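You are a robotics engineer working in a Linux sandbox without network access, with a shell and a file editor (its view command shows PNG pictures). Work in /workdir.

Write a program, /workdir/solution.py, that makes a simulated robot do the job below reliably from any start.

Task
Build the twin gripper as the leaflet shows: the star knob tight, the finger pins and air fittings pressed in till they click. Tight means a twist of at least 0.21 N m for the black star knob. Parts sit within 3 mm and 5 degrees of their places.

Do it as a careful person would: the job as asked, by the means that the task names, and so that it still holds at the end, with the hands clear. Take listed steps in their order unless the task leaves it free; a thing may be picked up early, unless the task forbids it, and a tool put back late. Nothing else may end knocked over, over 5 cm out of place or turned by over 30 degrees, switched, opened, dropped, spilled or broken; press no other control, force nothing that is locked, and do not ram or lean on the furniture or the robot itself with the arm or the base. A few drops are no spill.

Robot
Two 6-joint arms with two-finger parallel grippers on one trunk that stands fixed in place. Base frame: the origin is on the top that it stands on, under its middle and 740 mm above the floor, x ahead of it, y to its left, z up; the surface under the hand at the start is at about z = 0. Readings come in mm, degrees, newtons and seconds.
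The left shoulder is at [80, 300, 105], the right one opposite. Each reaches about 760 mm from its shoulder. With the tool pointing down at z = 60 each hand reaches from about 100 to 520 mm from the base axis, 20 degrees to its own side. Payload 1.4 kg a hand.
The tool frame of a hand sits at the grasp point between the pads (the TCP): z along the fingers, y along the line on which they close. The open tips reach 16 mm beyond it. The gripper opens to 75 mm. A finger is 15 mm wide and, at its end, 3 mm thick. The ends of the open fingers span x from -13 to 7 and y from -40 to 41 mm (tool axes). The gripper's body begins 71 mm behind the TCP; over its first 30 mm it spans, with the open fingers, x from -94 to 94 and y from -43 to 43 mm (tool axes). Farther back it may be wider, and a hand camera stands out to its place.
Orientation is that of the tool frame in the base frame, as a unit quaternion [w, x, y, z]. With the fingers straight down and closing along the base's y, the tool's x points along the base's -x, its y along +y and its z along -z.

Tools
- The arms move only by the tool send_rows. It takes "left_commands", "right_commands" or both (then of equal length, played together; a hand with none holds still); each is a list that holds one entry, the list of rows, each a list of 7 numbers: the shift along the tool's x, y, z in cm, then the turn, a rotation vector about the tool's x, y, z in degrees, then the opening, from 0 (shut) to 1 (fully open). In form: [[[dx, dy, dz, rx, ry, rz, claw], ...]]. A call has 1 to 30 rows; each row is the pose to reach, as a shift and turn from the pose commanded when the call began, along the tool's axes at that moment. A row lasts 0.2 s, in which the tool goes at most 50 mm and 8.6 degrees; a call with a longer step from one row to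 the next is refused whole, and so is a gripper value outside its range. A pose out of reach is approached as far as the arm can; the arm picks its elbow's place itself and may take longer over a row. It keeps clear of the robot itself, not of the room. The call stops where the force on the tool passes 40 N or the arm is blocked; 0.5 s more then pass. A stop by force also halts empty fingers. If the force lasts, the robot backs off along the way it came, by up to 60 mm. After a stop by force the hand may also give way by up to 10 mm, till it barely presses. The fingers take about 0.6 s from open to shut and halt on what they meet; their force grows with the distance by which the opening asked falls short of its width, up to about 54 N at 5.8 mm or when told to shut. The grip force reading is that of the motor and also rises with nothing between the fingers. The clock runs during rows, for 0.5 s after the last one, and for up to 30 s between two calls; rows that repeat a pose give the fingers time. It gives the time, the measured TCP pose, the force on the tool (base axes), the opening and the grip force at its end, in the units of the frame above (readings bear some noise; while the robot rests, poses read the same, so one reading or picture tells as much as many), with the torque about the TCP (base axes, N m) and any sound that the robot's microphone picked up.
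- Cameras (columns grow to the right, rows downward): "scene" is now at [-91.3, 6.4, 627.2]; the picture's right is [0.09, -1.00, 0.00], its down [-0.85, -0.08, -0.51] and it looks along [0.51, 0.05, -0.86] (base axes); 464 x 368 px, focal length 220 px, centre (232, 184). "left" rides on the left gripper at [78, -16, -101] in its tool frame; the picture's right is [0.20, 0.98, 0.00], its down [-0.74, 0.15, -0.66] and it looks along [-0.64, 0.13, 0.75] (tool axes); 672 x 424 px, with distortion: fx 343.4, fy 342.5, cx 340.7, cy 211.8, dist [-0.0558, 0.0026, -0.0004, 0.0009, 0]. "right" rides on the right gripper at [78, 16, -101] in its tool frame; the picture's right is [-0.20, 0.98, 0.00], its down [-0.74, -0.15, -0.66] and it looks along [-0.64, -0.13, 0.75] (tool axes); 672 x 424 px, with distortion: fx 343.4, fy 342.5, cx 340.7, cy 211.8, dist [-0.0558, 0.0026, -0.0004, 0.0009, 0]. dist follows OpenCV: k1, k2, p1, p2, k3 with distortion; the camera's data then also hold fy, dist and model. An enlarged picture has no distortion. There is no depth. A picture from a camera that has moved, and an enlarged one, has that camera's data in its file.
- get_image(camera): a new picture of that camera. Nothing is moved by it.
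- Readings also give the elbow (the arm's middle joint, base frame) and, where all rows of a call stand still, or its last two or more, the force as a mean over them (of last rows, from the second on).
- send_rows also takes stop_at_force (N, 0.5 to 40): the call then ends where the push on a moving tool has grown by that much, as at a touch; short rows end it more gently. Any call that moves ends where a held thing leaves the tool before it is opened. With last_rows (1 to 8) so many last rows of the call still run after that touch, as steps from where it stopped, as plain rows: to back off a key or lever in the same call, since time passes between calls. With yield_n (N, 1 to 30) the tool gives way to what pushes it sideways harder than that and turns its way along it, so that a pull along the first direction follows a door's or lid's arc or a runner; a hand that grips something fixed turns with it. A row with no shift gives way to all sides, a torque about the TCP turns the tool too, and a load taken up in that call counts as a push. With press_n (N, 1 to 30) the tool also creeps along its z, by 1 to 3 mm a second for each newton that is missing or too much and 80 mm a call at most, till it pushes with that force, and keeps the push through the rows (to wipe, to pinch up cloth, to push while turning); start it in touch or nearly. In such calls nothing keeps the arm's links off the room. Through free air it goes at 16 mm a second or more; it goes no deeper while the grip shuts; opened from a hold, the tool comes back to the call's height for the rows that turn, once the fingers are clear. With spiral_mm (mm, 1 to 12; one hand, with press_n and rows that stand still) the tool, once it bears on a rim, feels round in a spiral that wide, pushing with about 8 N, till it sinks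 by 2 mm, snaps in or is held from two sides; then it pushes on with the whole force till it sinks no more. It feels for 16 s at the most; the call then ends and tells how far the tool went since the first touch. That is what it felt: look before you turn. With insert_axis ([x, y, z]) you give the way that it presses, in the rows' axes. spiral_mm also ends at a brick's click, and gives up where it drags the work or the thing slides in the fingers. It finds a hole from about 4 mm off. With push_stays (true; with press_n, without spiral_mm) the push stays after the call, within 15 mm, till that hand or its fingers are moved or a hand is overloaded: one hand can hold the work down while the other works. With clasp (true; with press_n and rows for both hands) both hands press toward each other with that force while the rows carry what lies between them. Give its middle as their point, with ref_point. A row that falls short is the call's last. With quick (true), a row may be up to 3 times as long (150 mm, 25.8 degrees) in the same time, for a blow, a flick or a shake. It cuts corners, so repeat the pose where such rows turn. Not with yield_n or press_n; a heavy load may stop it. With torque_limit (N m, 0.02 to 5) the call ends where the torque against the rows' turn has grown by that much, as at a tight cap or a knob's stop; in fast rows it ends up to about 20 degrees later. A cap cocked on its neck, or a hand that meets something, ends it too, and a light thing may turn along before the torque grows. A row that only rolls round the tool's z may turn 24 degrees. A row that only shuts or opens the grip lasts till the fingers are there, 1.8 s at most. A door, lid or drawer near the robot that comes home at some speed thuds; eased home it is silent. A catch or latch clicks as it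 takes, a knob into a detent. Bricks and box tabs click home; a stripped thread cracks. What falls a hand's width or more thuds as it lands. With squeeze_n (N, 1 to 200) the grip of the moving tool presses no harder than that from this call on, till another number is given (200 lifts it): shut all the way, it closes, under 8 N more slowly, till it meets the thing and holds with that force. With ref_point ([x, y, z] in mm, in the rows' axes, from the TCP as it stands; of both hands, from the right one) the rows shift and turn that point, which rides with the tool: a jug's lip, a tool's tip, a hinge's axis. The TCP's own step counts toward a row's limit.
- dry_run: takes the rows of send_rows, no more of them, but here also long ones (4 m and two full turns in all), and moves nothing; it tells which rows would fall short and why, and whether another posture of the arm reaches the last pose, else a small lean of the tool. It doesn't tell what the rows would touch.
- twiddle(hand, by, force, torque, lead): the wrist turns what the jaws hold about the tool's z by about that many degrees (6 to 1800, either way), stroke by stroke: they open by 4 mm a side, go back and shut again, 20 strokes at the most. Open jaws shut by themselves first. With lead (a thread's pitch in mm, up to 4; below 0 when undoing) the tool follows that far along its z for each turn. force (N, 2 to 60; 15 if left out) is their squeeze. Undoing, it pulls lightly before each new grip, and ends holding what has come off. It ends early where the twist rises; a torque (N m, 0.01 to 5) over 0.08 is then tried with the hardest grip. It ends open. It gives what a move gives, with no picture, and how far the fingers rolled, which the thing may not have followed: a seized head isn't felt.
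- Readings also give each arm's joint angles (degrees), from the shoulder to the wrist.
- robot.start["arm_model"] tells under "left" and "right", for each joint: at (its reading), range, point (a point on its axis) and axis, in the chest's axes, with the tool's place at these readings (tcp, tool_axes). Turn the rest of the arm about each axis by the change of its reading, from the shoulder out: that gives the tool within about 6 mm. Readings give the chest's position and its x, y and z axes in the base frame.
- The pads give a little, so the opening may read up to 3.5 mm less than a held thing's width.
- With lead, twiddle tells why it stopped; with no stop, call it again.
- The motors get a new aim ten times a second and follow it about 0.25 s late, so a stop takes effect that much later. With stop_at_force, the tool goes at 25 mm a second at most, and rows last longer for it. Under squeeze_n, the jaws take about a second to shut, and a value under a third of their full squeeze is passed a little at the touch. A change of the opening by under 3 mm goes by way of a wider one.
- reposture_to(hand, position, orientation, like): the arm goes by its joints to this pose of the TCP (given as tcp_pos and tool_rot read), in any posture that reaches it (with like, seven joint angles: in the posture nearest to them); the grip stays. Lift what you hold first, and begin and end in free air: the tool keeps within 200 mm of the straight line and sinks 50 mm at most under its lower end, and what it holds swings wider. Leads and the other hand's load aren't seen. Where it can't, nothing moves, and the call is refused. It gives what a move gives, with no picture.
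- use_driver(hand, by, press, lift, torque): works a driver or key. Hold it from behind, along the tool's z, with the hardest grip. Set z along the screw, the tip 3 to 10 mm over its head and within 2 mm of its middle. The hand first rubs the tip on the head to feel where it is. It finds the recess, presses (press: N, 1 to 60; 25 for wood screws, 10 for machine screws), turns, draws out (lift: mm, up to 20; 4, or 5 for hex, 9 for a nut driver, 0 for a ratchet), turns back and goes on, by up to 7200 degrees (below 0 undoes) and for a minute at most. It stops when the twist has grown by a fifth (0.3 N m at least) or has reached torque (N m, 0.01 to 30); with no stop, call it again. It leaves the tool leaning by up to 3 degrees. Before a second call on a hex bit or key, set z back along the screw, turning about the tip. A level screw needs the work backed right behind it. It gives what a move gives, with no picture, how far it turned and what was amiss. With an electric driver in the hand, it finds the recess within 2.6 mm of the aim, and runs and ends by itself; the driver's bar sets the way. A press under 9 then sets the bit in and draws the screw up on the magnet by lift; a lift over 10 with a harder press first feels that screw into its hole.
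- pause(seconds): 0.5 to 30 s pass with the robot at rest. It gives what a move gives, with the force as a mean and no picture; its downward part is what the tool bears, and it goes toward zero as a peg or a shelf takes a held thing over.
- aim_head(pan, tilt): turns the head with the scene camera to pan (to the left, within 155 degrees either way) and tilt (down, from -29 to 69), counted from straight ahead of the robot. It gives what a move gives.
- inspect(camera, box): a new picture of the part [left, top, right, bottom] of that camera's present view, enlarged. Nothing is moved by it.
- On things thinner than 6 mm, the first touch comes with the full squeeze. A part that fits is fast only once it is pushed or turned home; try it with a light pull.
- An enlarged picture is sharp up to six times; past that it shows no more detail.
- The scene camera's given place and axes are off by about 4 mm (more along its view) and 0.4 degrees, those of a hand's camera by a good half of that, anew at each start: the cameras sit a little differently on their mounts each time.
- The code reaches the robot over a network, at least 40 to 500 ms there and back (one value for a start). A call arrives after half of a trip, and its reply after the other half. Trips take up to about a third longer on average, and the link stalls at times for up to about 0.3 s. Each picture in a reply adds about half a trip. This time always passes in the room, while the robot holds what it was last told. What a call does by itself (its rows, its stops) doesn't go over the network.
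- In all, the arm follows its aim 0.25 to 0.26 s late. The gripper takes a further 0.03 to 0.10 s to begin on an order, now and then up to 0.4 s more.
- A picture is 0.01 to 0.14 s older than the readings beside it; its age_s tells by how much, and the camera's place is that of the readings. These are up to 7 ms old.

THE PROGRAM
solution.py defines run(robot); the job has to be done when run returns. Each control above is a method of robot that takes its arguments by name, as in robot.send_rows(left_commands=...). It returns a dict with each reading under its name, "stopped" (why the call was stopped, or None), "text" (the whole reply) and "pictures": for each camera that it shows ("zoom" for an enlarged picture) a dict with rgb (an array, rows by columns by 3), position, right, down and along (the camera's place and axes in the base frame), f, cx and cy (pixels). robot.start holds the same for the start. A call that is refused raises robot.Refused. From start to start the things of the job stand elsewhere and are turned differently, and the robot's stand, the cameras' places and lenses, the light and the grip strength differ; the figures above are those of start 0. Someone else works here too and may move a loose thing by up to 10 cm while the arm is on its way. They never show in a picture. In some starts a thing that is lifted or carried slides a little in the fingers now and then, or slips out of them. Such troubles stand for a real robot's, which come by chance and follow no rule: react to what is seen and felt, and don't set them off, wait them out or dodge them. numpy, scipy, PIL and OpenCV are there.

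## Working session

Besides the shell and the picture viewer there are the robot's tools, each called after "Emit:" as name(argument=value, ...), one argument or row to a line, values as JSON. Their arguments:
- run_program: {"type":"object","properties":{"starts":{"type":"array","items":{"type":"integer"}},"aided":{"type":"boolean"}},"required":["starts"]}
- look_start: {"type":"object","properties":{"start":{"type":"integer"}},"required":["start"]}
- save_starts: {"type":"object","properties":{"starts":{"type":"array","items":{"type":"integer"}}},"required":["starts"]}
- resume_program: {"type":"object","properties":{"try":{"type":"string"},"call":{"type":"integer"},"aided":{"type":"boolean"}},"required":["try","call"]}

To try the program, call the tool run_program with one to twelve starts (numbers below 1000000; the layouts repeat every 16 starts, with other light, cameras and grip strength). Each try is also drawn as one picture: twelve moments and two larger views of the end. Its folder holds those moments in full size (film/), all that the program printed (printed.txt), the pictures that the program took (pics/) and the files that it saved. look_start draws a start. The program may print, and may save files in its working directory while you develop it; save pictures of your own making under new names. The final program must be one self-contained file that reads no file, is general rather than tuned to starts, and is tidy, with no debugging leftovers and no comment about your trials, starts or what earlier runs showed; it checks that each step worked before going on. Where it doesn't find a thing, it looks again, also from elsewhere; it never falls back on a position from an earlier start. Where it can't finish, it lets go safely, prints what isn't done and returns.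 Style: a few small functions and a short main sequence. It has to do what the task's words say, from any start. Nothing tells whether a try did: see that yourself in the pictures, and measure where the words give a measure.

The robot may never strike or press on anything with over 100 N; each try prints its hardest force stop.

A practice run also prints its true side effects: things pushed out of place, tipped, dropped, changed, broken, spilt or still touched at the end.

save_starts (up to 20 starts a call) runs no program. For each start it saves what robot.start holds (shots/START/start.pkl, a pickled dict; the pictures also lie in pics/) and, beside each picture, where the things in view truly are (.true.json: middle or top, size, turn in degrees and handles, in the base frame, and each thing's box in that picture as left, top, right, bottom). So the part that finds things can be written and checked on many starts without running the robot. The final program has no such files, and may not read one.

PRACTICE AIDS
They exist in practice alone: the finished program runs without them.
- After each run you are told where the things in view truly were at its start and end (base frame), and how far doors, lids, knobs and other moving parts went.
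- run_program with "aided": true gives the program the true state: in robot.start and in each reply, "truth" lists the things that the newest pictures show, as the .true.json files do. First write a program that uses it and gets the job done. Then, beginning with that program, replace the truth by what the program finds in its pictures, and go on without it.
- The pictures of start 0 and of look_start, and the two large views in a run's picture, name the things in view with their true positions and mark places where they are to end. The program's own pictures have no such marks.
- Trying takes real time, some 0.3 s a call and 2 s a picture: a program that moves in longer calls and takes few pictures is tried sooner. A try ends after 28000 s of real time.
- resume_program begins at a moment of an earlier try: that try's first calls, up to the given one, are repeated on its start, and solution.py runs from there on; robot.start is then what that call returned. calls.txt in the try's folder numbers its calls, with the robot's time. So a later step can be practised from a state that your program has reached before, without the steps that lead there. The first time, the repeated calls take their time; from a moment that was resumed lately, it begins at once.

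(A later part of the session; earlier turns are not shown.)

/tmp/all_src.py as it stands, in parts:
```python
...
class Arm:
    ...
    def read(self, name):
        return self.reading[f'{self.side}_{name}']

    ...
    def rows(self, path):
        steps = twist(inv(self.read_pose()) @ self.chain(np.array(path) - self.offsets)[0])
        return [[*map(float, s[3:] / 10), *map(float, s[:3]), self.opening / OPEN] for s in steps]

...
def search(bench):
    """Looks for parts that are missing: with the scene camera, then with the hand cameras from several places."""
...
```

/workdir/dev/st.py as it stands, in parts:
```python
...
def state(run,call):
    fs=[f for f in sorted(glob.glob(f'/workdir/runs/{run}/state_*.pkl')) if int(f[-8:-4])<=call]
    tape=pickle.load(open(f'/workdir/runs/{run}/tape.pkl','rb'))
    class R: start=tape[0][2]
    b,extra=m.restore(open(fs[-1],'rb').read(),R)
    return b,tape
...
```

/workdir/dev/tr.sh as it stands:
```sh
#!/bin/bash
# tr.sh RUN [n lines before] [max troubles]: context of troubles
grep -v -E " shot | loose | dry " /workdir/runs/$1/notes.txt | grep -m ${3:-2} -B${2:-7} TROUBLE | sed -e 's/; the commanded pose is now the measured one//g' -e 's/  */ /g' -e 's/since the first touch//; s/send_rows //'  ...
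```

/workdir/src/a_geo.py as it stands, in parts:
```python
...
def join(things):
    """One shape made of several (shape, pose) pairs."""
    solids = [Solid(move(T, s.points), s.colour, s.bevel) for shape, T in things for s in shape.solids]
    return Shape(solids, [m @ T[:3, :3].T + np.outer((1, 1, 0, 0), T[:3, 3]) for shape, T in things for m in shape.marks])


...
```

Emit:
run_program(
  starts=[77,78,79,80,81,82,83,84,85,88,91,92],
)

```text
start 77: the program ran to its end; ended at 1093 s after 533 calls; force stops 0; side effects: none; picture: runs/035_start77/film.png
truly, at the start (base frame, mm): blue gripper unit middle [309.0, 142.0, 25.0], turned -172.0 degrees; blue gripper unit middle [228.0, 102.0, 25.0], turned 99.0 degrees; red clamp bar middle [200.0, -116.0, 6.0], turned 149.0 degrees; orange finger pin middle [447.0, -92.0, 19.0], turned 126.0 degrees; black star knob middle [59.0, 107.0, 10.0], turned 119.0 degrees; green lens middle [320.0, -525.0, 19.0], turned -90.0 degrees; scrap tray middle [235.0, 530.0, 14.0], turned -90.0 degrees; white top cap middle [225.0, -525.0, 9.0], turned -90.0 degrees; leaflet middle [586.0, 35.0, 133.0], turned -87.0 degrees; red lamp unit middle [325.0, -610.0, 19.0], turned -90.0 degrees; black terminal base middle [230.0, -610.0, 15.0], turned -90.0 degrees; leaflet middle [449.0, 690.0, 133.0], turned -90.0 degrees
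truly, at the end (base frame, mm): blue gripper unit middle [280.0, -79.0, 67.0], turned 91.0 degrees; blue gripper unit middle [280.0, 19.0, 67.0], turned -90.0 degrees; red clamp bar middle [280.0, -31.0, 59.0], turned 88.0 degrees; orange finger pin middle [269.0, -85.0, 102.0], turned 129.0 degrees; orange finger pin middle [291.0, 25.0, 102.0], turned -74.0 degrees; orange finger pin middle [269.0, 25.0, 102.0], turned 99.0 degrees; black star knob middle [280.0, -30.0, 75.0], turned -152.0 degrees; brass air fitting middle [243.0, -5.0, 37.0], turned 76.0 degrees; brass air fitting middle [243.0, -55.0, 37.0], turned -115.0 degrees; yellow lamp unit middle [235.0, -440.0, 19.0], turned -90.0 degrees; white top cap middle [225.0, -525.0, 9.0], turned -90.0 degrees; green lens middle [320.0, -525.0, 19.0], turned -90.0 degrees; scrap tray middle [235.0, 530.0, 14.0], turned -90.0 degrees; black terminal base middle [230.0, -610.0, 15.0], turned -90.0 degrees; red lamp unit middle [325.0, -610.0, 19.0], turned -90.0 degrees; leaflet middle [449.0, 690.0, 133.0], turned -90.0 degrees
The twin gripper is built.

start 78: the program ran to its end; ended at 988 s after 512 calls; force stops 0; side effects: none; picture: runs/035_start78/film.png
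truly, at the start (base frame, mm): blue gripper unit middle [310.0, 96.0, 25.0], turned -71.0 degrees; blue gripper unit middle [109.0, 146.0, 25.0], turned -129.0 degrees; red clamp bar middle [374.0, 191.0, 6.0], turned 116.0 degrees; orange finger pin middle [371.0, -52.0, 19.0], turned 153.0 degrees; orange finger pin middle [441.0, -337.0, 19.0], turned -92.0 degrees; orange finger pin middle [212.0, -132.0, 19.0], turned 54.0 degrees; black star knob middle [122.0, -34.0, 10.0], turned 22.0 degrees; brass air fitting middle [282.0, -10.0, 15.0], turned -70.0 degrees; brass air fitting middle [401.0, -254.0, 15.0], turned -156.0 degrees; scrap tray middle [235.0, 430.0, 14.0], turned -90.0 degrees; leaflet middle [588.0, -102.0, 133.0], turned -92.0 degrees; leaflet middle [449.0, 590.0, 133.0], turned -90.0 degrees; yellow lamp unit middle [235.0, -540.0, 19.0], turned -90.0 degrees; green lens middle [320.0, -625.0, 19.0], turned -90.0 degrees; white top cap middle [225.0, -625.0, 9.0], turned -90.0 degrees; red lamp unit middle [325.0, -710.0, 19.0], turned -90.0 degrees
truly, at the end (base frame, mm): blue gripper unit middle [280.0, -81.0, 67.0], turned -90.0 degrees; blue gripper unit middle [280.0, -179.0, 67.0], turned 91.0 degrees; red clamp bar middle [280.0, -130.0, 59.0], turned 89.0 degrees; orange finger pin middle [291.0, -75.0, 102.0], turned 70.0 degrees; orange finger pin middle [269.0, -185.0, 102.0], turned 104.0 degrees; orange finger pin middle [269.0, -75.0, 102.0], turned -93.0 degrees; orange finger pin middle [291.0, -185.0, 102.0], turned -8.0 degrees; black star knob middle [280.0, -130.0, 75.0], turned 69.0 degrees; brass air fitting middle [243.0, -105.0, 37.0], turned 126.0 degrees; brass air fitting middle [243.0, -155.0, 37.0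], turned -46.0 degrees; scrap tray middle [235.0, 430.0, 14.0], turned -90.0 degrees; yellow lamp unit middle [235.0, -540.0, 19.0], turned -90.0 degrees; white top cap middle [225.0, -625.0, 9.0], turned -90.0 degrees; green lens middle [320.0, -625.0, 19.0], turned -90.0 degrees; leaflet middle [449.0, 590.0, 133.0], turned -90.0 degrees; black terminal base middle [230.0, -710.0, 15.0], turned -90.0 degrees
The twin gripper is built.

start 79: the program ran to its end; ended at 1201 s after 913 calls; force stops 0; side effects: none; picture: runs/035_start79/film.png
truly, at the start (base frame, mm): blue gripper unit middle [262.0, 156.0, 25.0], turned -89.0 degrees; blue gripper unit middle [129.0, 51.0, 25.0], turned 115.0 degrees; red clamp bar middle [405.0, 187.0, 6.0], turned -71.0 degrees; orange finger pin middle [298.0, -290.0, 19.0], turned -60.0 degrees; orange finger pin middle [441.0, -78.0, 19.0], turned -169.0 degrees; orange finger pin middle [307.0, -346.0, 19.0], turned 37.0 degrees; orange finger pin middle [386.0, -180.0, 19.0], turned 127.0 degrees; black star knob middle [161.0, 205.0, 10.0], turned -42.0 degrees; brass air fitting middle [390.0, 4.0, 15.0], turned -16.0 degrees; brass air fitting middle [145.0, -178.0, 15.0], turned 104.0 degrees; yellow lamp unit middle [235.0, -390.0, 19.0], turned -90.0 degrees; green lens middle [320.0, -475.0, 19.0], turned -90.0 degrees; leaflet middle [566.0, -81.0, 133.0], turned -90.0 degrees; white top cap middle [225.0, -475.0, 9.0], turned -90.0 degrees; red lamp unit middle [325.0, -560.0, 19.0], turned -90.0 degrees; black terminal base middle [230.0, -560.0, 15.0], turned -90.0 degrees
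truly, at the end (base frame, mm): blue gripper unit middle [280.0, -29.0, 67.0], turned 90.0 degrees; blue gripper unit middle [280.0, 69.0, 67.0], turned -90.0 degrees; red clamp bar middle [281.0, 20.0, 59.0], turned -91.0 degrees; orange finger pin middle [291.0, 75.0, 102.0], turned -91.0 degrees; orange finger pin middle [291.0, -35.0, 102.0], turned 176.0 degrees; orange finger pin middle [269.0, 75.0, 102.0], turned -169.0 degrees; orange finger pin middle [269.0, -35.0, 102.0], turned 112.0 degrees; black star knob middle [280.0, 20.0, 75.0], turned -45.0 degrees; brass air fitting middle [243.0, 45.0, 37.0], turned 121.0 degrees; brass air fitting middle [243.0, -5.0, 37.0], turned -149.0 degrees; yellow lamp unit middle [235.0, -390.0, 19.0], turned -90.0 degrees; white top cap middle [225.0, -475.0, 9.0], turned -90.0 degrees; green lens middle [320.0, -475.0, 19.0], turned -90.0 degrees; black terminal base middle [230.0, -560.0, 15.0], turned -90.0 degrees; red lamp unit middle [325.0, -560.0, 19.0], turned -90.0 degrees; scrap tray middle [235.0, 580.0, 14.0], turned -90.0 degrees
The twin gripper is built.

start 80: the program ran to its end; ended at 1077 s after 527 calls; force stops 0; side effects: none; picture: runs/035_start80/film.png
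truly, at the start (base frame, mm): blue gripper unit middle [265.0, 334.0, 25.0], turned 36.0 degrees; blue gripper unit middle [186.0, 198.0, 25.0], turned 143.0 degrees; red clamp bar middle [389.0, -52.0, 6.0], turned -66.0 degrees; orange finger pin middle [244.0, 148.0, 19.0], turned -99.0 degrees; orange finger pin middle [185.0, 84.0, 19.0], turned 2.0 degrees; orange finger pin middle [275.0, -15.0, 19.0], turned -94.0 degrees; orange finger pin middle [155.0, -224.0, 19.0], turned -74.0 degrees; black star knob middle [409.0, 53.0, 10.0], turned -87.0 degrees; brass air fitting middle [169.0, 23.0, 15.0], turned -32.0 degrees; brass air fitting middle [206.0, 138.0, 15.0], turned 24.0 degrees; green lens middle [320.0, -425.0, 19.0], turned -90.0 degrees; yellow lamp unit middle [235.0, -340.0, 19.0], turned -90.0 degrees; red lamp unit middle [325.0, -510.0, 19.0], turned -90.0 degrees; leaflet middle [550.0, -56.0, 133.0], turned -93.0 degrees; black terminal base middle [230.0, -510.0, 15.0], turned -90.0 degrees; leaflet middle [549.0, -630.0, 133.0], turned -90.0 degrees
truly, at the end (base frame, mm): blue gripper unit middle [280.0, 119.0, 67.0], turned -90.0 degrees; blue gripper unit middle [280.0, 21.0, 67.0], turned 91.0 degrees; red clamp bar middle [280.0, 70.0, 59.0], turned -91.0 degrees; orange finger pin middle [291.0, 125.0, 102.0], turned -37.0 degrees; orange finger pin middle [269.0, 125.0, 102.0], turned 51.0 degrees; orange finger pin middle [291.0, 15.0, 102.0], turned -121.0 degrees; orange finger pin middle [269.0, 15.0, 102.0], turned 39.0 degrees; black star knob middle [280.0, 70.0, 75.0], turned 23.0 degrees; brass air fitting middle [243.0, 95.0, 37.0], turned -88.0 degrees; brass air fitting middle [243.0, 45.0, 37.0], turned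 -20.0 degrees; white top cap middle [225.0, -425.0, 9.0], turned -90.0 degrees; green lens middle [320.0, -425.0, 19.0], turned -90.0 degrees; black terminal base middle [230.0, -510.0, 15.0], turned -90.0 degrees; yellow lamp unit middle [235.0, -340.0, 19.0], turned -90.0 degrees; red lamp unit middle [325.0, -510.0, 19.0], turned -90.0 degrees; scrap tray middle [235.0, 630.0, 14.0], turned -90.0 degrees
The twin gripper is built.

start 81: the program ran to its end; ended at 929 s after 479 calls; force stops 0; side effects: none; picture: runs/035_start81/film.png
truly, at the start (base frame, mm): blue gripper unit middle [262.0, 345.0, 25.0], turned 170.0 degrees; blue gripper unit middle [324.0, 212.0, 25.0], turned 152.0 degrees; red clamp bar middle [332.0, 530.0, 6.0], turned -74.0 degrees; orange finger pin middle [317.0, 112.0, 19.0], turned -40.0 degrees; orange finger pin middle [344.0, -24.0, 19.0], turned 128.0 degrees; orange finger pin middle [208.0, 88.0, 19.0], turned -53.0 degrees; orange finger pin middle [240.0, -47.0, 19.0], turned -144.0 degrees; black star knob middle [233.0, 288.0, 10.0], turned -167.0 degrees; brass air fitting middle [221.0, 45.0, 15.0], turned 138.0 degrees; brass air fitting middle [320.0, 14.0, 15.0], turned 114.0 degrees; green lens middle [270.0, -325.0, 19.0], turned -90.0 degrees; red lamp unit middle [275.0, -410.0, 19.0], turned -90.0 degrees; leaflet middle [503.0, 111.0, 133.0], turned -91.0 degrees; yellow lamp unit middle [185.0, -240.0, 19.0], turned -90.0 degrees; white top cap middle [175.0, -325.0, 9.0], turned -90.0 degrees; leaflet middle [499.0, -530.0, 133.0], turned -90.0 degrees
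truly, at the end (base frame, mm): blue gripper unit middle [230.0, 121.0, 67.0], turned 90.0 degrees; blue gripper unit middle [230.0, 219.0, 67.0], turned -89.0 degrees; red clamp bar middle [230.0, 171.0, 59.0], turned 89.0 degrees; orange finger pin middle [219.0, 225.0, 102.0], turned 50.0 degrees; orange finger pin middle [219.0, 115.0, 102.0], turned 173.0 degrees; orange finger pin middle [241.0, 115.0, 102.0], turned -9.0 degrees; orange finger pin middle [241.0, 225.0, 102.0], turned -146.0 degrees; black star knob middle [230.0, 170.0, 75.0], turned 168.0 degrees; brass air fitting middle [193.0, 195.0, 37.0], turned 106.0 degrees; brass air fitting middle [193.0, 145.0, 37.0], turned -21.0 degrees; red lamp unit middle [275.0, -410.0, 19.0], turned -90.0 degrees; black terminal base middle [180.0, -410.0, 15.0], turned -90.0 degrees; green lens middle [270.0, -325.0, 19.0], turned -90.0 degrees; white top cap middle [175.0, -325.0, 9.0], turned -90.0 degrees; yellow lamp unit middle [185.0, -240.0, 19.0], turned -90.0 degrees; leaflet middle [499.0, -530.0, 133.0], turned -90.0 degrees
The twin gripper is built.

start 82: the program ran to its end; ended at 1063 s after 565 calls; force stops 0; side effects: none; picture: runs/035_start82/film.png
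truly, at the start (base frame, mm): blue gripper unit middle [396.0, 69.0, 25.0], turned -156.0 degrees; red clamp bar middle [256.0, 237.0, 6.0], turned -72.0 degrees; black star knob middle [210.0, 158.0, 10.0], turned 177.0 degrees; brass air fitting middle [380.0, -140.0, 15.0], turned 175.0 degrees; green lens middle [320.0, -425.0, 19.0], turned -90.0 degrees; yellow lamp unit middle [235.0, -340.0, 19.0], turned -90.0 degrees; red lamp unit middle [325.0, -510.0, 19.0], turned -90.0 degrees; black terminal base middle [230.0, -510.0, 15.0], turned -90.0 degrees; leaflet middle [561.0, -41.0, 133.0], turned -97.0 degrees; leaflet middle [549.0, -630.0, 133.0], turned -90.0 degrees; scrap tray middle [235.0, 630.0, 14.0], turned -90.0 degrees
truly, at the end (base frame, mm): blue gripper unit middle [280.0, 21.0, 67.0], turned 90.0 degrees; blue gripper unit middle [280.0, 119.0, 67.0], turned -90.0 degrees; red clamp bar middle [280.0, 71.0, 59.0], turned -92.0 degrees; orange finger pin middle [291.0, 125.0, 102.0], turned -90.0 degrees; orange finger pin middle [269.0, 15.0, 102.0], turned -97.0 degrees; orange finger pin middle [269.0, 125.0, 102.0], turned 114.0 degrees; black star knob middle [280.0, 70.0, 75.0], turned -83.0 degrees; brass air fitting middle [243.0, 95.0, 37.0], turned -120.0 degrees; brass air fitting middle [243.0, 45.0, 37.0], turned -105.0 degrees; white top cap middle [225.0, -425.0, 9.0], turned -90.0 degrees; green lens middle [320.0, -425.0, 19.0], turned -90.0 degrees; yellow lamp unit middle [235.0, -340.0, 19.0], turned -90.0 degrees; black terminal base middle [230.0, -510.0, 15.0], turned -90.0 degrees; red lamp unit middle [325.0, -510.0, 19.0], turned -90.0 degrees; leaflet middle [549.0, -630.0, 133.0], turned -90.0 degrees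; leaflet middle [449.0, 790.0, 133.0], turned -90.0 degrees
The twin gripper is built.

start 83: the program ran to its end; ended at 1153 s after 569 calls; force stops 0; side effects: none; picture: runs/035_start83/film.png
truly, at the start (base frame, mm): blue gripper unit middle [261.0, 222.0, 25.0], turned -159.0 degrees; blue gripper unit middle [422.0, -29.0, 25.0], turned -6.0 degrees; red clamp bar middle [404.0, 201.0, 6.0], turned -151.0 degrees; black star knob middle [162.0, 48.0, 10.0], turned -63.0 degrees; yellow lamp unit middle [235.0, -390.0, 19.0], turned -90.0 degrees; green lens middle [320.0, -475.0, 19.0], turned -90.0 degrees; leaflet middle [576.0, 91.0, 133.0], turned -87.0 degrees; black terminal base middle [230.0, -560.0, 15.0], turned -90.0 degrees; scrap tray middle [235.0, 580.0, 14.0], turned -90.0 degrees; leaflet middle [549.0, -680.0, 133.0], turned -90.0 degrees; leaflet middle [449.0, 740.0, 133.0], turned -90.0 degrees
truly, at the end (base frame, mm): blue gripper unit middle [280.0, -29.0, 67.0], turned 90.0 degrees; blue gripper unit middle [280.0, 69.0, 67.0], turned -89.0 degrees; red clamp bar middle [281.0, 20.0, 59.0], turned 89.0 degrees; orange finger pin middle [269.0, 75.0, 102.0], turned -79.0 degrees; orange finger pin middle [291.0, 75.0, 102.0], turned -126.0 degrees; orange finger pin middle [269.0, -35.0, 102.0], turned 91.0 degrees; black star knob middle [280.0, 20.0, 75.0], turned -1.0 degrees; brass air fitting middle [243.0, -5.0, 37.0], turned -162.0 degrees; brass air fitting middle [243.0, 45.0, 37.0], turned -6.0 degrees; yellow lamp unit middle [235.0, -390.0, 19.0], turned -90.0 degrees; white top cap middle [225.0, -475.0, 9.0], turned -90.0 degrees; green lens middle [320.0, -475.0, 19.0],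 turned -90.0 degrees; black terminal base middle [230.0, -560.0, 15.0], turned -90.0 degrees; red lamp unit middle [325.0, -560.0, 19.0], turned -90.0 degrees; scrap tray middle [235.0, 580.0, 14.0], turned -90.0 degrees; leaflet middle [449.0, 740.0, 133.0], turned -90.0 degrees
Trouble: stopped in row 1 (left hand): the held thing left the tool.
The twin gripper is built.

start 84: the program ran to its end; ended at 1250 s after 605 calls; force stops 0; side effects: none; picture: runs/035_start84/film.png
truly, at the start (base frame, mm): blue gripper unit middle [302.0, 74.0, 25.0], turned -105.0 degrees; blue gripper unit middle [274.0, 149.0, 25.0], turned 132.0 degrees; red clamp bar middle [403.0, -105.0, 6.0], turned -26.0 degrees; black star knob middle [98.0, 33.0, 10.0], turned 26.0 degrees; leaflet middle [573.0, -102.0, 133.0], turned -85.0 degrees; green lens middle [320.0, -525.0, 19.0], turned -90.0 degrees; scrap tray middle [235.0, 530.0, 14.0], turned -90.0 degrees; white top cap middle [225.0, -525.0, 9.0], turned -90.0 degrees; red lamp unit middle [325.0, -610.0, 19.0], turned -90.0 degrees; black terminal base middle [230.0, -610.0, 15.0], turned -90.0 degrees; leaflet middle [449.0, 690.0, 133.0], turned -90.0 degrees
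truly, at the end (base frame, mm): blue gripper unit middle [280.0, -79.0, 67.0], turned 90.0 degrees; blue gripper unit middle [280.0, 19.0, 67.0], turned -90.0 degrees; red clamp bar middle [281.0, -30.0, 59.0], turned 89.0 degrees; orange finger pin middle [269.0, -85.0, 102.0], turned -150.0 degrees; orange finger pin middle [269.0, 25.0, 102.0], turned 138.0 degrees; orange finger pin middle [291.0, 25.0, 102.0], turned 23.0 degrees; orange finger pin middle [291.0, -85.0, 102.0], turned -142.0 degrees; black star knob middle [280.0, -30.0, 75.0], turned 53.0 degrees; brass air fitting middle [243.0, -5.0, 37.0], turned 113.0 degrees; brass air fitting middle [243.0, -55.0, 37.0], turned -53.0 degrees; yellow lamp unit middle [235.0, -440.0, 19.0], turned -90.0 degrees; white top cap middle [225.0, -525.0, 9.0], turned -90.0 degrees; green lens middle [320.0, -525.0, 19.0], turned -90.0 degrees; scrap tray middle [235.0, 530.0, 14.0], turned -90.0 degrees; black terminal base middle [230.0, -610.0, 15.0], turned -90.0 degrees; red lamp unit middle [325.0, -610.0, 19.0], turned -90.0 degrees
The twin gripper is built.

start 85: the program ran to its end; ended at 1055 s after 542 calls; force stops 0; side effects: none; picture: runs/035_start85/film.png
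truly, at the start (base frame, mm): blue gripper unit middle [246.0, 184.0, 25.0], turned 168.0 degrees; blue gripper unit middle [226.0, 355.0, 25.0], turned -122.0 degrees; red clamp bar middle [364.0, 195.0, 6.0], turned 67.0 degrees; orange finger pin middle [146.0, -118.0, 19.0], turned 89.0 degrees; orange finger pin middle [448.0, -158.0, 19.0], turned -40.0 degrees; orange finger pin middle [379.0, -108.0, 19.0], turned 80.0 degrees; black star knob middle [61.0, 142.0, 10.0], turned -153.0 degrees; brass air fitting middle [433.0, 99.0, 15.0], turned -39.0 degrees; green lens middle [320.0, -425.0, 19.0], turned -90.0 degrees; yellow lamp unit middle [235.0, -340.0, 19.0], turned -90.0 degrees; leaflet middle [568.0, 140.0, 133.0], turned -90.0 degrees; red lamp unit middle [325.0, -510.0, 19.0], turned -90.0 degrees; black terminal base middle [230.0, -510.0, 15.0], turned -90.0 degrees; leaflet middle [549.0, -630.0, 133.0], turned -90.0 degrees; scrap tray middle [235.0, 630.0, 14.0], turned -90.0 degrees
truly, at the end (base frame, mm): blue gripper unit middle [280.0, 120.0, 67.0], turned -89.0 degrees; blue gripper unit middle [280.0, 21.0, 67.0], turned 90.0 degrees; red clamp bar middle [280.0, 71.0, 59.0], turned -91.0 degrees; orange finger pin middle [291.0, 15.0, 102.0], turned 90.0 degrees; orange finger pin middle [269.0, 125.0, 102.0], turned -30.0 degrees; orange finger pin middle [291.0, 125.0, 102.0], turned -5.0 degrees; orange finger pin middle [269.0, 15.0, 102.0], turned 50.0 degrees; black star knob middle [280.0, 70.0, 75.0], turned -89.0 degrees; brass air fitting middle [243.0, 95.0, 37.0], turned -70.0 degrees; brass air fitting middle [243.0, 45.0, 37.0], turned -176.0 degrees; white top cap middle [225.0, -425.0, 9.0], turned -90.0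 degrees; black terminal base middle [230.0, -510.0, 15.0], turned -90.0 degrees; green lens middle [320.0, -425.0, 19.0], turned -90.0 degrees; yellow lamp unit middle [235.0, -340.0, 19.0], turned -90.0 degrees; red lamp unit middle [325.0, -510.0, 19.0], turned -90.0 degrees; scrap tray middle [235.0, 630.0, 14.0], turned -90.0 degrees
Trouble: the gripper unit is not where it was.
The twin gripper is built.

start 88: the program ran to its end; ended at 1002 s after 532 calls; force stops 0; side effects: none; picture: runs/035_start88/film.png
truly, at the start (base frame, mm): blue gripper unit middle [190.0, 160.0, 25.0], turned 26.0 degrees; blue gripper unit middle [300.0, 256.0, 25.0], turned -165.0 degrees; red clamp bar middle [196.0, -94.0, 6.0], turned -42.0 degrees; orange finger pin middle [222.0, -184.0, 19.0], turned -170.0 degrees; orange finger pin middle [357.0, -162.0, 19.0], turned 119.0 degrees; black star knob middle [117.0, 9.0, 10.0], turned 156.0 degrees; leaflet middle [494.0, 72.0, 133.0], turned -91.0 degrees; white top cap middle [175.0, -475.0, 9.0], turned -90.0 degrees; red lamp unit middle [275.0, -560.0, 19.0], turned -90.0 degrees; black terminal base middle [180.0, -560.0, 15.0], turned -90.0 degrees; scrap tray middle [185.0, 580.0, 14.0], turned -90.0 degrees; leaflet middle [499.0, -680.0, 133.0], turned -90.0 degrees; leaflet middle [399.0, 740.0, 133.0], turned -90.0 degrees
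truly, at the end (base frame, mm): blue gripper unit middle [230.0, 69.0, 67.0], turned -90.0 degrees; blue gripper unit middle [230.0, -30.0, 67.0], turned 90.0 degrees; red clamp bar middle [230.0, 19.0, 59.0], turned -91.0 degrees; orange finger pin middle [241.0, 75.0, 102.0], turned -158.0 degrees; orange finger pin middle [219.0, -35.0, 102.0], turned 163.0 degrees; orange finger pin middle [241.0, -35.0, 102.0], turned 124.0 degrees; orange finger pin middle [219.0, 75.0, 102.0], turned 95.0 degrees; black star knob middle [230.0, 20.0, 75.0], turned -138.0 degrees; brass air fitting middle [193.0, -5.0, 37.0], turned 34.0 degrees; brass air fitting middle [193.0, 45.0, 37.0], turned 90.0 degrees; green lens middle [270.0, -475.0, 19.0], turned -90.0 degrees; yellow lamp unit middle [185.0, -390.0, 19.0], turned -90.0 degrees; white top cap middle [175.0, -475.0, 9.0], turned -90.0 degrees; red lamp unit middle [275.0, -560.0, 19.0], turned -90.0 degrees; black terminal base middle [180.0, -560.0, 15.0], turned -90.0 degrees; leaflet middle [399.0, 740.0, 133.0], turned -90.0 degrees
The twin gripper is built.

start 91: the program ran to its end; ended at 1398 s after 835 calls; force stops 1, the hardest at 40 N; side effects: none; picture: runs/035_start91/film.png
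truly, at the start (base frame, mm): blue gripper unit middle [126.0, 132.0, 25.0], turned 26.0 degrees; blue gripper unit middle [336.0, 317.0, 25.0], turned -97.0 degrees; red clamp bar middle [175.0, 248.0, 6.0], turned -65.0 degrees; orange finger pin middle [391.0, -165.0, 19.0], turned 173.0 degrees; black star knob middle [268.0, 361.0, 10.0], turned -116.0 degrees; green lens middle [320.0, -325.0, 19.0], turned -90.0 degrees; leaflet middle [561.0, 236.0, 133.0], turned -85.0 degrees; red lamp unit middle [325.0, -410.0, 19.0], turned -90.0 degrees; yellow lamp unit middle [235.0, -240.0, 19.0], turned -90.0 degrees; white top cap middle [225.0, -325.0, 9.0], turned -90.0 degrees; leaflet middle [549.0, -530.0, 133.0], turned -90.0 degrees
truly, at the end (base frame, mm): blue gripper unit middle [280.0, 219.0, 67.0], turned -90.0 degrees; blue gripper unit middle [280.0, 120.0, 67.0], turned 91.0 degrees; red clamp bar middle [280.0, 169.0, 59.0], turned -91.0 degrees; orange finger pin middle [291.0, 225.0, 102.0], turned 107.0 degrees; orange finger pin middle [269.0, 225.0, 102.0], turned 151.0 degrees; orange finger pin middle [291.0, 115.0, 102.0], turned -152.0 degrees; orange finger pin middle [269.0, 115.0, 102.0], turned -61.0 degrees; black star knob middle [280.0, 170.0, 75.0], turned -112.0 degrees; brass air fitting middle [243.0, 195.0, 37.0], turned 168.0 degrees; black terminal base middle [230.0, -410.0, 15.0], turned -90.0 degrees; red lamp unit middle [325.0, -410.0, 19.0], turned -90.0 degrees; white top cap middle [225.0, -325.0, 9.0], turned -90.0 degrees; green lens middle [320.0, -325.0, 19.0], turned -90.0 degrees; yellow lamp unit middle [235.0, -240.0, 19.0], turned -90.0 degrees; leaflet middle [549.0, -530.0, 133.0], turned -90.0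 degrees; leaflet middle [561.0, 236.0, 133.0], turned -85.0 degrees
Trouble: stopped in row 5 (left hand): the held thing left the tool.
Trouble: the star knob has gone.
Trouble: stopped in row 13 (left hand): the force on the tool passed its limit at 40 N (the readings are from after the stop).
The twin gripper is built.

start 92: the program ran to its end; ended at 1255 s after 658 calls; force stops 0; side effects: none; picture: runs/035_start92/film.png
truly, at the start (base frame, mm): blue gripper unit middle [371.0, 209.0, 25.0], turned 83.0 degrees; blue gripper unit middle [250.0, 363.0, 25.0], turned 69.0 degrees; red clamp bar middle [124.0, 171.0, 6.0], turned 106.0 degrees; orange finger pin middle [412.0, -197.0, 19.0], turned -123.0 degrees; orange finger pin middle [131.0, -182.0, 19.0], turned -129.0 degrees; orange finger pin middle [421.0, -73.0, 19.0], turned 2.0 degrees; brass air fitting middle [372.0, -139.0, 15.0], turned -156.0 degrees; green lens middle [320.0, -375.0, 19.0], turned -90.0 degrees; yellow lamp unit middle [235.0, -290.0, 19.0], turned -90.0 degrees; red lamp unit middle [325.0, -460.0, 19.0], turned -90.0 degrees; white top cap middle [225.0, -375.0, 9.0], turned -90.0 degrees; leaflet middle [570.0, 137.0, 133.0], turned -87.0 degrees; leaflet middle [549.0, -580.0, 133.0], turned -90.0 degrees; scrap tray middle [235.0, 680.0, 14.0], turned -90.0 degrees
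truly, at the end (base frame, mm): blue gripper unit middle [280.0, 71.0, 67.0], turned 90.0 degrees; blue gripper unit middle [280.0, 169.0, 67.0], turned -90.0 degrees; red clamp bar middle [281.0, 120.0, 59.0], turned 89.0 degrees; orange finger pin middle [291.0, 175.0, 102.0], turned -81.0 degrees; orange finger pin middle [291.0, 65.0, 102.0], turned 107.0 degrees; orange finger pin middle [269.0, 175.0, 102.0], turned 48.0 degrees; orange finger pin middle [269.0, 65.0, 102.0], turned -149.0 degrees; black star knob middle [280.0, 120.0, 75.0], turned -67.0 degrees; brass air fitting middle [243.0, 145.0, 37.0], turned 63.0 degrees; brass air fitting middle [243.0, 95.0, 37.0], turned -115.0 degrees; black terminal base middle [230.0, -460.0, 15.0], turned -90.0 degrees; white top cap middle [225.0, -375.0, 9.0], turned -90.0 degrees; green lens middle [320.0, -375.0, 19.0], turned -90.0 degrees; red lamp unit middle [325.0, -460.0, 19.0], turned -90.0 degrees; yellow lamp unit middle [235.0, -290.0, 19.0], turned -90.0 degrees; leaflet middle [549.0, -580.0, 133.0], turned -90.0 degrees
The twin gripper is built.
```

```bash
cd /workdir; for s in 77 78 79 80 81 82 83 84 85 88 91 92; do echo -n "$s: "; grep " roll " runs/035_start$s/notes.txt | awk '{ if ($3==240) printf "[%s:%s] ", $4, $6; else if ($3==6) printf "%s ", $6 }' | rev | cut -c1-190 | rev; echo; done; grep -E "TAP|PLAN|TROUBLE" runs/035_start79/notes.txt | cut -c1-130
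```

```text
77: 
78: 
79: 
80: 
81: 
82: 
83: 
84: 
85: 
88: 
91: 
92: 
  47 PLAN gripper unit 0 left ('left', -10, 30, 0) 0.49 [265.79 156.67  25.19]
  71 TAP gripper unit 0 [-0.06  0.16 -0.23 -0.28 -0.45  9.24]
  84 TAP gripper unit 1 [-0.33  0.41  0.14 -1.79 -0.53  8.77]
 105 TAP gripper unit 2 [-0.11 -0.28  0.07  1.05 -1.64 -0.8 ]
 118 PLAN gripper unit None right ('right', 0, 30, 1) 0.46 [133.15  52.4   24.41]
 235 PLAN gripper unit 1 left ('left', 10, 30, 0) 0.47 [165.   -60.    25.23]
 272 TAP gripper unit 0 [ 0.38 -0.35 -0.41  1.31 -0.92 -0.09]
 278 PLAN clamp bar 0 left ('left', 10, 23.9, 0) 0.47 [406.23 190.91   4.89]
 315 TAP clamp bar 0 [-0.27  0.3   0.16  0.86 -1.18  0.59]
 321 PLAN star knob None right ('right', 20, 30.5, 0) 1.58 [165.84 206.74   9.97]
 518 PLAN star knob 0 left ('left', 0, 30.5, 0) 0.16 [165. -15.  10.]
 544 TAP star knob 0 [-0.2   0.6   0.24 -0.97 -0.55  7.  ]
 657 PLAN finger pin 2 right ('right', 10, 12.9, 0) 0.50 [446.72 -77.22  18.09]
 696 TAP finger pin 0 [ 0.41 -0.15 -0.18  0.82 -0.68  6.01]
 703 PLAN finger pin 3 right ('right', 20, 12.9, 0) 1.61 [ 303.81 -290.48   18.07]
 734 TAP finger pin 0 [ 0.64  0.06 -0.02  0.28 -0.54  8.53]
 740 PLAN finger pin 0 right ('right', 10, 12.9, 0) 0.23 [ 389.83 -175.91   18.32]
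 770 TAP finger pin 0 [ 0.2  -0.49  0.12  0.8  -0.63  5.83]
 775 PLAN finger pin 1 right ('right', -10, 12.9, 0) 0.49 [ 309.92 -343.57   18.62]
 806 TAP finger pin 0 [-0.16 -0.35  0.08  0.75 -0.02  9.79]
 821 TAP finger pin 1 [-0.44 -0.1  -0.03 -0.91  0.98  9.37]
 838 TAP finger pin 2 [-0.14  0.21 -0.03 -1.06 -0.39  7.13]
 845 PLAN air fitting 0 right ('right', -10, 14, 0) 1.34 [ 148.86 -177.46   15.01]
 879 TAP air fitting 0 [-0.75  0.2  -0.42 -1.16 -1.65 -0.89]
 884 PLAN air fitting 1 left ('left', -10, 14, 0) 1.27 [394.37   8.45  14.56]
 908 TAP air fitting 0 [-0.66 -0.   -0.2   0.59 -0.87  9.69]bash: rev: command not found
bash: rev: command not found
bash: rev: command not found
bash: rev: command not found
bash: rev: command not found
bash: rev: command not found
bash: rev: command not found
bash: rev: command not found
bash: rev: command not found
bash: rev: command not found
bash: rev: command not found
bash: rev: command not found
bash: rev: command not found
bash: rev: command not found
bash: rev: command not found
bash: rev: command not found
bash: rev: command not found
bash: rev: command not found
bash: rev: command not found
bash: rev: command not found
bash: rev: command not found
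bash: rev: command not found
bash: rev: command not found
bash: rev: command not found
```

```bash
cd /workdir; grep -E "TAP|PLAN|TROUBLE" runs/035_start91/notes.txt | cut -c1-150; dev/tr.sh 035_start91 9 3 | tail -14
```

```text
 123 PLAN gripper unit 0 left ('left', 0, 40, 3) 1.09 [336.38 321.97  24.6 ]
 152 TAP gripper unit 0 [-0.24  0.11 -0.07  1.31 -0.17  0.66]
 158 PLAN gripper unit 1 left ('left', 0, 40, 2) 4.46 [125.12 138.15  26.23]
 168 TROUBLE stopped in row 5 (left hand): the held thing left the tool
 188 PLAN gripper unit 1 left ('left', 0, 40, 2) 8.21 [127.74 133.03  24.23]
 217 TAP gripper unit 0 [-0.31  0.36  0.18 -0.89 -0.05 -0.35]
 223 PLAN clamp bar 0 left ('left', 10, 23.9, 0) 0.70 [387.64 207.38   4.46]
 249 TAP clamp bar 0 [-0.46  0.3   0.26 -0.07 -0.31 26.9 ]
 276 TAP clamp bar 1 [-0.55  0.49 -0.13 -0.94 -0.43 -1.76]
 282 PLAN star knob 0 left ('left', 0, 30.5, 0) 0.09 [267.58 364.65   9.84]
 288 TROUBLE the star knob has gone
 305 PLAN star knob 0 left ('left', 0, 30.5, 0) 0.10 [353.86 383.02  10.02]
 330 TAP star knob 0 [-0.23  0.11  0.35  0.17 -0.76  7.21]
 429 PLAN finger pin 2 right ('right', 20, 12.9, 0) 0.71 [ 388.98 -160.5    18.26]
 456 TAP finger pin 0 [ 0.41 -0.3  -0.32 -0.23  0.27  9.03]
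 474 TAP finger pin 1 [ 0.3  -0.62  0.04  0.2   1.87  8.71]
 496 TAP finger pin 2 [ 0.52 -0.72  0.18 -0.46 -0.25  5.93]
 503 PLAN finger pin 3 left ('left', 20, 12.9, 0) 0.78 [447.08 -25.24  16.98]
 533 TAP finger pin 0 [-0.37 -0.43  0.09 -0.05  0.13  5.51]
 539 PLAN finger pin 0 left ('left', 20, 12.9, 0) 0.72 [402.83 -32.04  17.16]
 571 TAP finger pin 0 [-0.6  -0.36  0.01  1.18 -0.23  5.64]
 576 PLAN finger pin 1 left ('left', 10, 12.9, 0) 0.27 [267.06 -17.8   18.22]
 610 TAP finger pin 0 [-0.55  0.16  0.14 -0.43  0.02  5.76]
 616 PLAN air fitting 0 left ('left', -20, 14, 0) 1.10 [312.02 264.55  15.11]
 644 TAP air fitting 0 [-0.05  0.11 -0.2  -0.16  0.5  11.32]
 645 TROUBLE stopped in row 13 (left hand): the force on the tool passed its limit at 40 N (the readings are from after the stop)
 743 PLAN air fitting 0 right ('right', -10, 14, 0) 1.78 [201.32  91.56  14.95]
 782 TAP air fitting 0 [-0.18  0.13  0.22 -1.02  0.18  0.63]
 788 PLAN air fitting 1 left ('left', -10, 14, 0) 1.12 [ 120.  -105.    15.2]
 831 TAP air fitting 0 [-0.04 -0.42  0.01 -0.19 -0.78 -1.2 ]
 286 settle [ 1.64 0.37 -2.23] [-0.05 0.22 0.2 ] [ 1.64 0.37 -2.23]
 288 sight star knob 0.05 0.04 [ 0.98 -1.41 -0.31 5.81 5.47 5.54]
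 288 TROUBLE the star knob has gone
--
 633 approach [-0.12 -1.44 -4.87] [-0.05 0.72 -0.15]
 634 approach [ 0.87 -0.67 -0.2 ] [-0.52 0.14 -0.12]
 635 approach [-1.02 -0.46 0.11] [0. 0.01 0.31]
 636 approach [-0.61 -0.7 0.05] [-0.08 0.12 -0.06]
 637 approach [ 1.1 -1.18 -0.2 ] [-0.08 -0.22 -0.2 ]
 638 approach [-0.66 1.49 -0.51] [0.25 0.17 0.13]
 639 approach [ 0.17 -0.32 1.23] [-0.01 -0.11 -0.04]
 644 TAP air fitting 0 [-0.05 0.11 -0.2 -0.16 0.5 11.32]
 645 > {} ['heard: snap', 'stopped in row 13 (left hand): the force on the tool passed its limit at 40 N (the readings are from after the stop)'] F [-0.7, 0.2, 0.5] w 12.
 645 TROUBLE stopped in row 13 (left hand): the force on the tool passed its limit at 40 N (the readings are from after the stop)
```

```bash
cd /workdir; cat > /tmp/a.py <<'E'
exec(open('/workdir/dev/st.py').read())
b,t=state('035_start91',644)
for c in range(638,652):
    n,kw,r=t[c]
    if n=='send_rows':
        s='left' if 'left_commands' in kw else 'right'; rows=np.array(kw[s+'_commands'][0])
        print(c,s,len(rows),rows[np.argmax(abs(rows[:,2]))][:6].round(2),r[s+'_tcp_pos'],r[s+'_wrist_force'],r[s+'_grip_width'],r.get('heard'),r['stopped'])
print(t[645][2]['text'][-600:])
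# statistics of all pushes
import re
for run in sorted(os.listdir('/workdir/runs')):
    if run[:3] in('033','035'):
        L=open(f'/workdir/runs/{run}/notes.txt').read().split('\n'); o=[]
        for i,l in enumerate(L):
            if re.search('TAP (finger|air)',l):
                h=float(l.split(']')[0].split()[-1]); nxt=[x for x in L[i+1:i+4] if ' push ' in x]
                o.append('%s%.1f%s'%('p' if 'finger' in l else 'f',h,'' if not nxt else '+' if 'True' in nxt[0] else '-'))
        print(run[-2:],' '.join(o))
E
python3 /tmp/a.py; for s in 77 78 79 80 81 82 83 84 85 88 91 92; do echo -n "$s: "; grep " roll " runs/035_start$s/notes.txt | awk '{ if ($3==240) printf "[%s:%s] ", $4, $6; else if ($3==6) printf "%s ", $6 }' | cut -c1-260; echo; done
```

```text
638 left 6 [ 0.29  0.1  -1.08 -0.41  0.93  0.05] [246.6, 138.2, 62.6] [0.5, -0.1, -0.1] 12.5 None None
639 left 6 [ 0.25 -0.11 -1.06  0.01  0.76 -0.06] [245.9, 139.9, 60.9] [-1.1, 0.5, 0.6] 12.5 None None
640 left 6 [ 0.29  0.01 -1.19 -0.29  0.87 -0.03] [245.6, 138.7, 61.9] [-0.3, -0.4, 0.8] 12.5 None None
641 left 2 [-0.07  0.01  0.19  0.    0.01  0.  ] [245.5, 138.8, 60.9] [-0.2, 0.8, 2.3] 12.5 None None
642 left 2 [-0.06  0.01  0.19  0.01 -0.01 -0.  ] [245.6, 138.9, 60.8] [-1.8, 1.0, 2.9] 12.5 None None
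643 left 2 [-0.06  0.01  0.19  0.    0.01  0.  ] [245.9, 138.8, 60.7] [-0.8, -1.3, 4.0] 12.5 None None
644 left 1 [ 0.09 -0.02 -0.26 -0.01 -0.    0.  ] [245.8, 139.1, 60.9] [-0.6, 0.2, 2.7] 12.5 None None
645 left 18 [ -4.57  -1.49   3.8    4.43 -11.6    1.15] [245.2, 142.6, 50.7] [-0.7, 0.2, 0.5] 12.5 snap stopped in row 13 (left hand): the force on the tool passed its limit at 40 N (the readings are from after the stop); the commanded pose is now the measured one
646 left 4 [ 1.2  -0.26 -3.43  0.   -0.   -0.  ] [244.4, 143.3, 81.0] [-1.0, 0.3, -0.6] 12.5 pop None
e: [0.8, -0.3, -0.7]
right_torque: [0.04, 0.0, 0.02]
right_grip_width: 20.6
right_finger_force: 0.0
right_joint angles: [-34.4, -16.8, 0.0, 104.1, 70.9, 90.2, -0.9]
right_elbow: [13.1, -268.2, 358.1]
left joints allow a turn about the tool's z of: [20.0, -220.0]
chest position: [0.1, 0.0, 104.9]
chest axes: [[1.0, 0.0, 0.0], [0.0, 1.0, 0.0], [0.0, 0.0, 1.0]]
head pan, tilt: [-19.9, 60.0]
heard: snap
stops so far: 1, the hardest at 40 N
stopped in row 13 (left hand): the force on the tool passed its limit at 40 N (the readings are from after the stop); the commanded pose is now the measured one
53 p7.2+ p7.6+ p6.1+ p6.3+ f-0.2 f9.4+
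54 p7.4+ p6.7+ p6.8+ p9.8- p8.0+ f8.9+ f10.2- f8.9+
55 p6.1+ p6.8+ p5.7+ p6.4+ f0.3+ f7.9+
56 p9.5+ p9.6+ p7.1+ p8.1+ f0.5 f11.5- f1.2
57 p7.0+ p7.6+ p7.4+ p6.1+ f9.8- f10.1- f8.9+ f9.7- f9.1+
58 p9.0+ p7.3+ p5.7+ p4.6+ f-0.2 f0.2
59 p7.7+ p5.9+ p5.2+ p6.8+ f11.6+ f-0.5
60 
61 p5.7+ p7.4+ p6.5+ p5.9+ f-0.1 f-0.5
62 p7.3+ p7.0+ p5.9+ p5.8+ f-0.7 f0.3+
63 p5.8+ p9.1- p9.6+ p6.4+ p6.0+ f-0.4 f7.9+
64 p7.0+ p7.1+ p7.7+ p6.5+ f0.7 f9.7- f9.0- f-1.6
77 p6.5+ p5.8+ p7.6+ p7.0+ f10.6- f0.4 f8.1+
78 p9.6+ p9.3+ p5.5+ p6.0+ f-0.5 f0.9+
79 p6.0+ p8.5+ p5.8+ p9.8- p9.4- p7.1+ f-0.9 f9.7+
80 p6.1+ p6.8+ p6.4+ p6.7+ f9.8+ f8.3+
81 p7.8+ p6.7+ p6.3+ p6.5+ f8.8+ f7.3+
82 p7.9+ p7.5+ p8.0+ p6.3+ f8.5+ f9.2+
83 p6.0+ p8.1+ p7.5+ p9.9- p8.9+ f8.3+ f-0.5
84 p7.4+ p7.3+ p6.2+ p6.4+ f8.0+ f-0.4
85 p7.0+ p7.4+ p9.4- p7.0+ p6.8+ f1.1 f-0.8
88 p8.6+ p7.0+ p7.8+ p7.0+ f-1.2 f9.9- f8.4+
91 p9.0- p8.7- p5.9+ p5.5+ p5.6+ p5.8+ f11.3 f0.6+ f-1.2
92 p8.6+ p8.0+ p6.6+ p6.6+ f0.3 f10.3- f9.0+
77: [34:0.07] [17:0.06] [34:0.02] [34:0.03] [34:0.07] [34:0.03] [34:0.04] [34:0.01] [34:0.03] [34:0.01] 0.25 0.24 0.41 0.28 0.36 0.62 [34:-0.06] 0.43 0.41 0.54 

78: [33:0.01] [34:0.07] [34:0.05] [34:0.04] [34:0.04] [34:0.04] [34:0.04] [34:0.03] [34:0.04] [34:-0.04] 0.33 0.27 0.36 0.31 0.44 0.47 

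79: [33:0.01] [17:0.06] [34:0.01] [34:0.00] [34:0.06] [34:0.05] [34:0.06] [34:0.02] [34:0.02] [34:0.31] [35:0.01] 0.20 0.31 0.32 0.31 0.38 0.61 0.69 

80: [32:0.04] [34:-0.02] [34:0.05] [34:0.10] [34:0.06] [34:0.01] [34:0.04] [34:0.03] [34:0.05] [34:-0.03] 0.19 0.28 0.30 0.33 0.37 0.53 0.47 

81: [34:0.03] [35:0.01] [35:0.05] [35:0.03] [35:0.05] [35:0.03] [35:0.04] [35:0.06] [35:0.16] [35:-0.06] 0.20 0.24 0.21 0.37 0.42 0.47 

82: [32:0.05] [34:0.03] [34:0.06] [34:0.06] [34:0.08] [34:0.06] [34:0.04] [34:0.09] [34:0.08] [34:-0.07] 0.19 0.21 0.25 0.48 0.40 0.42 

83: [33:0.05] [17:0.01] [34:0.06] [34:0.02] [34:0.08] [34:0.04] [34:0.08] [34:0.06] [34:0.00] [34:-0.05] 0.14 [34:-0.11] 0.22 0.20 0.43 0.47 

84: [14:0.04] [34:0.04] [34:0.07] [34:0.05] [34:0.03] [34:0.01] [34:0.03] [33:-0.04] [34:0.05] [33:0.12] [33:-0.09] 0.18 0.25 0.42 0.26 0.36 0.33 0.42 0.63 

85: [32:0.07] [34:0.05] [34:0.05] [34:0.03] [34:0.05] [34:0.02] [35:0.05] [34:0.03] [35:0.06] [35:-0.07] 0.22 0.30 0.33 0.27 0.34 0.39 0.42 0.44 

88: [34:-0.01] [34:0.07] [34:0.01] [34:0.02] [34:0.03] [34:0.04] [34:0.02] [34:0.02] [34:0.04] [34:0.01] 0.20 0.37 0.34 0.30 0.44 0.61 

91: [32:0.06] [33:0.03] [33:0.09] [33:0.04] [33:0.08] [34:0.05] [33:0.04] [33:0.04] [33:0.04] [33:-0.04] 0.27 0.30 0.34 0.43 0.51 

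92: [34:0.09] [34:0.06] [34:0.03] [34:0.08] [34:0.02] [34:0.02] [34:0.08] [34:0.06] [34:0.09] [34:-0.07] 0.20 0.22 0.32 0.33 0.38 0.50 0.44 
```

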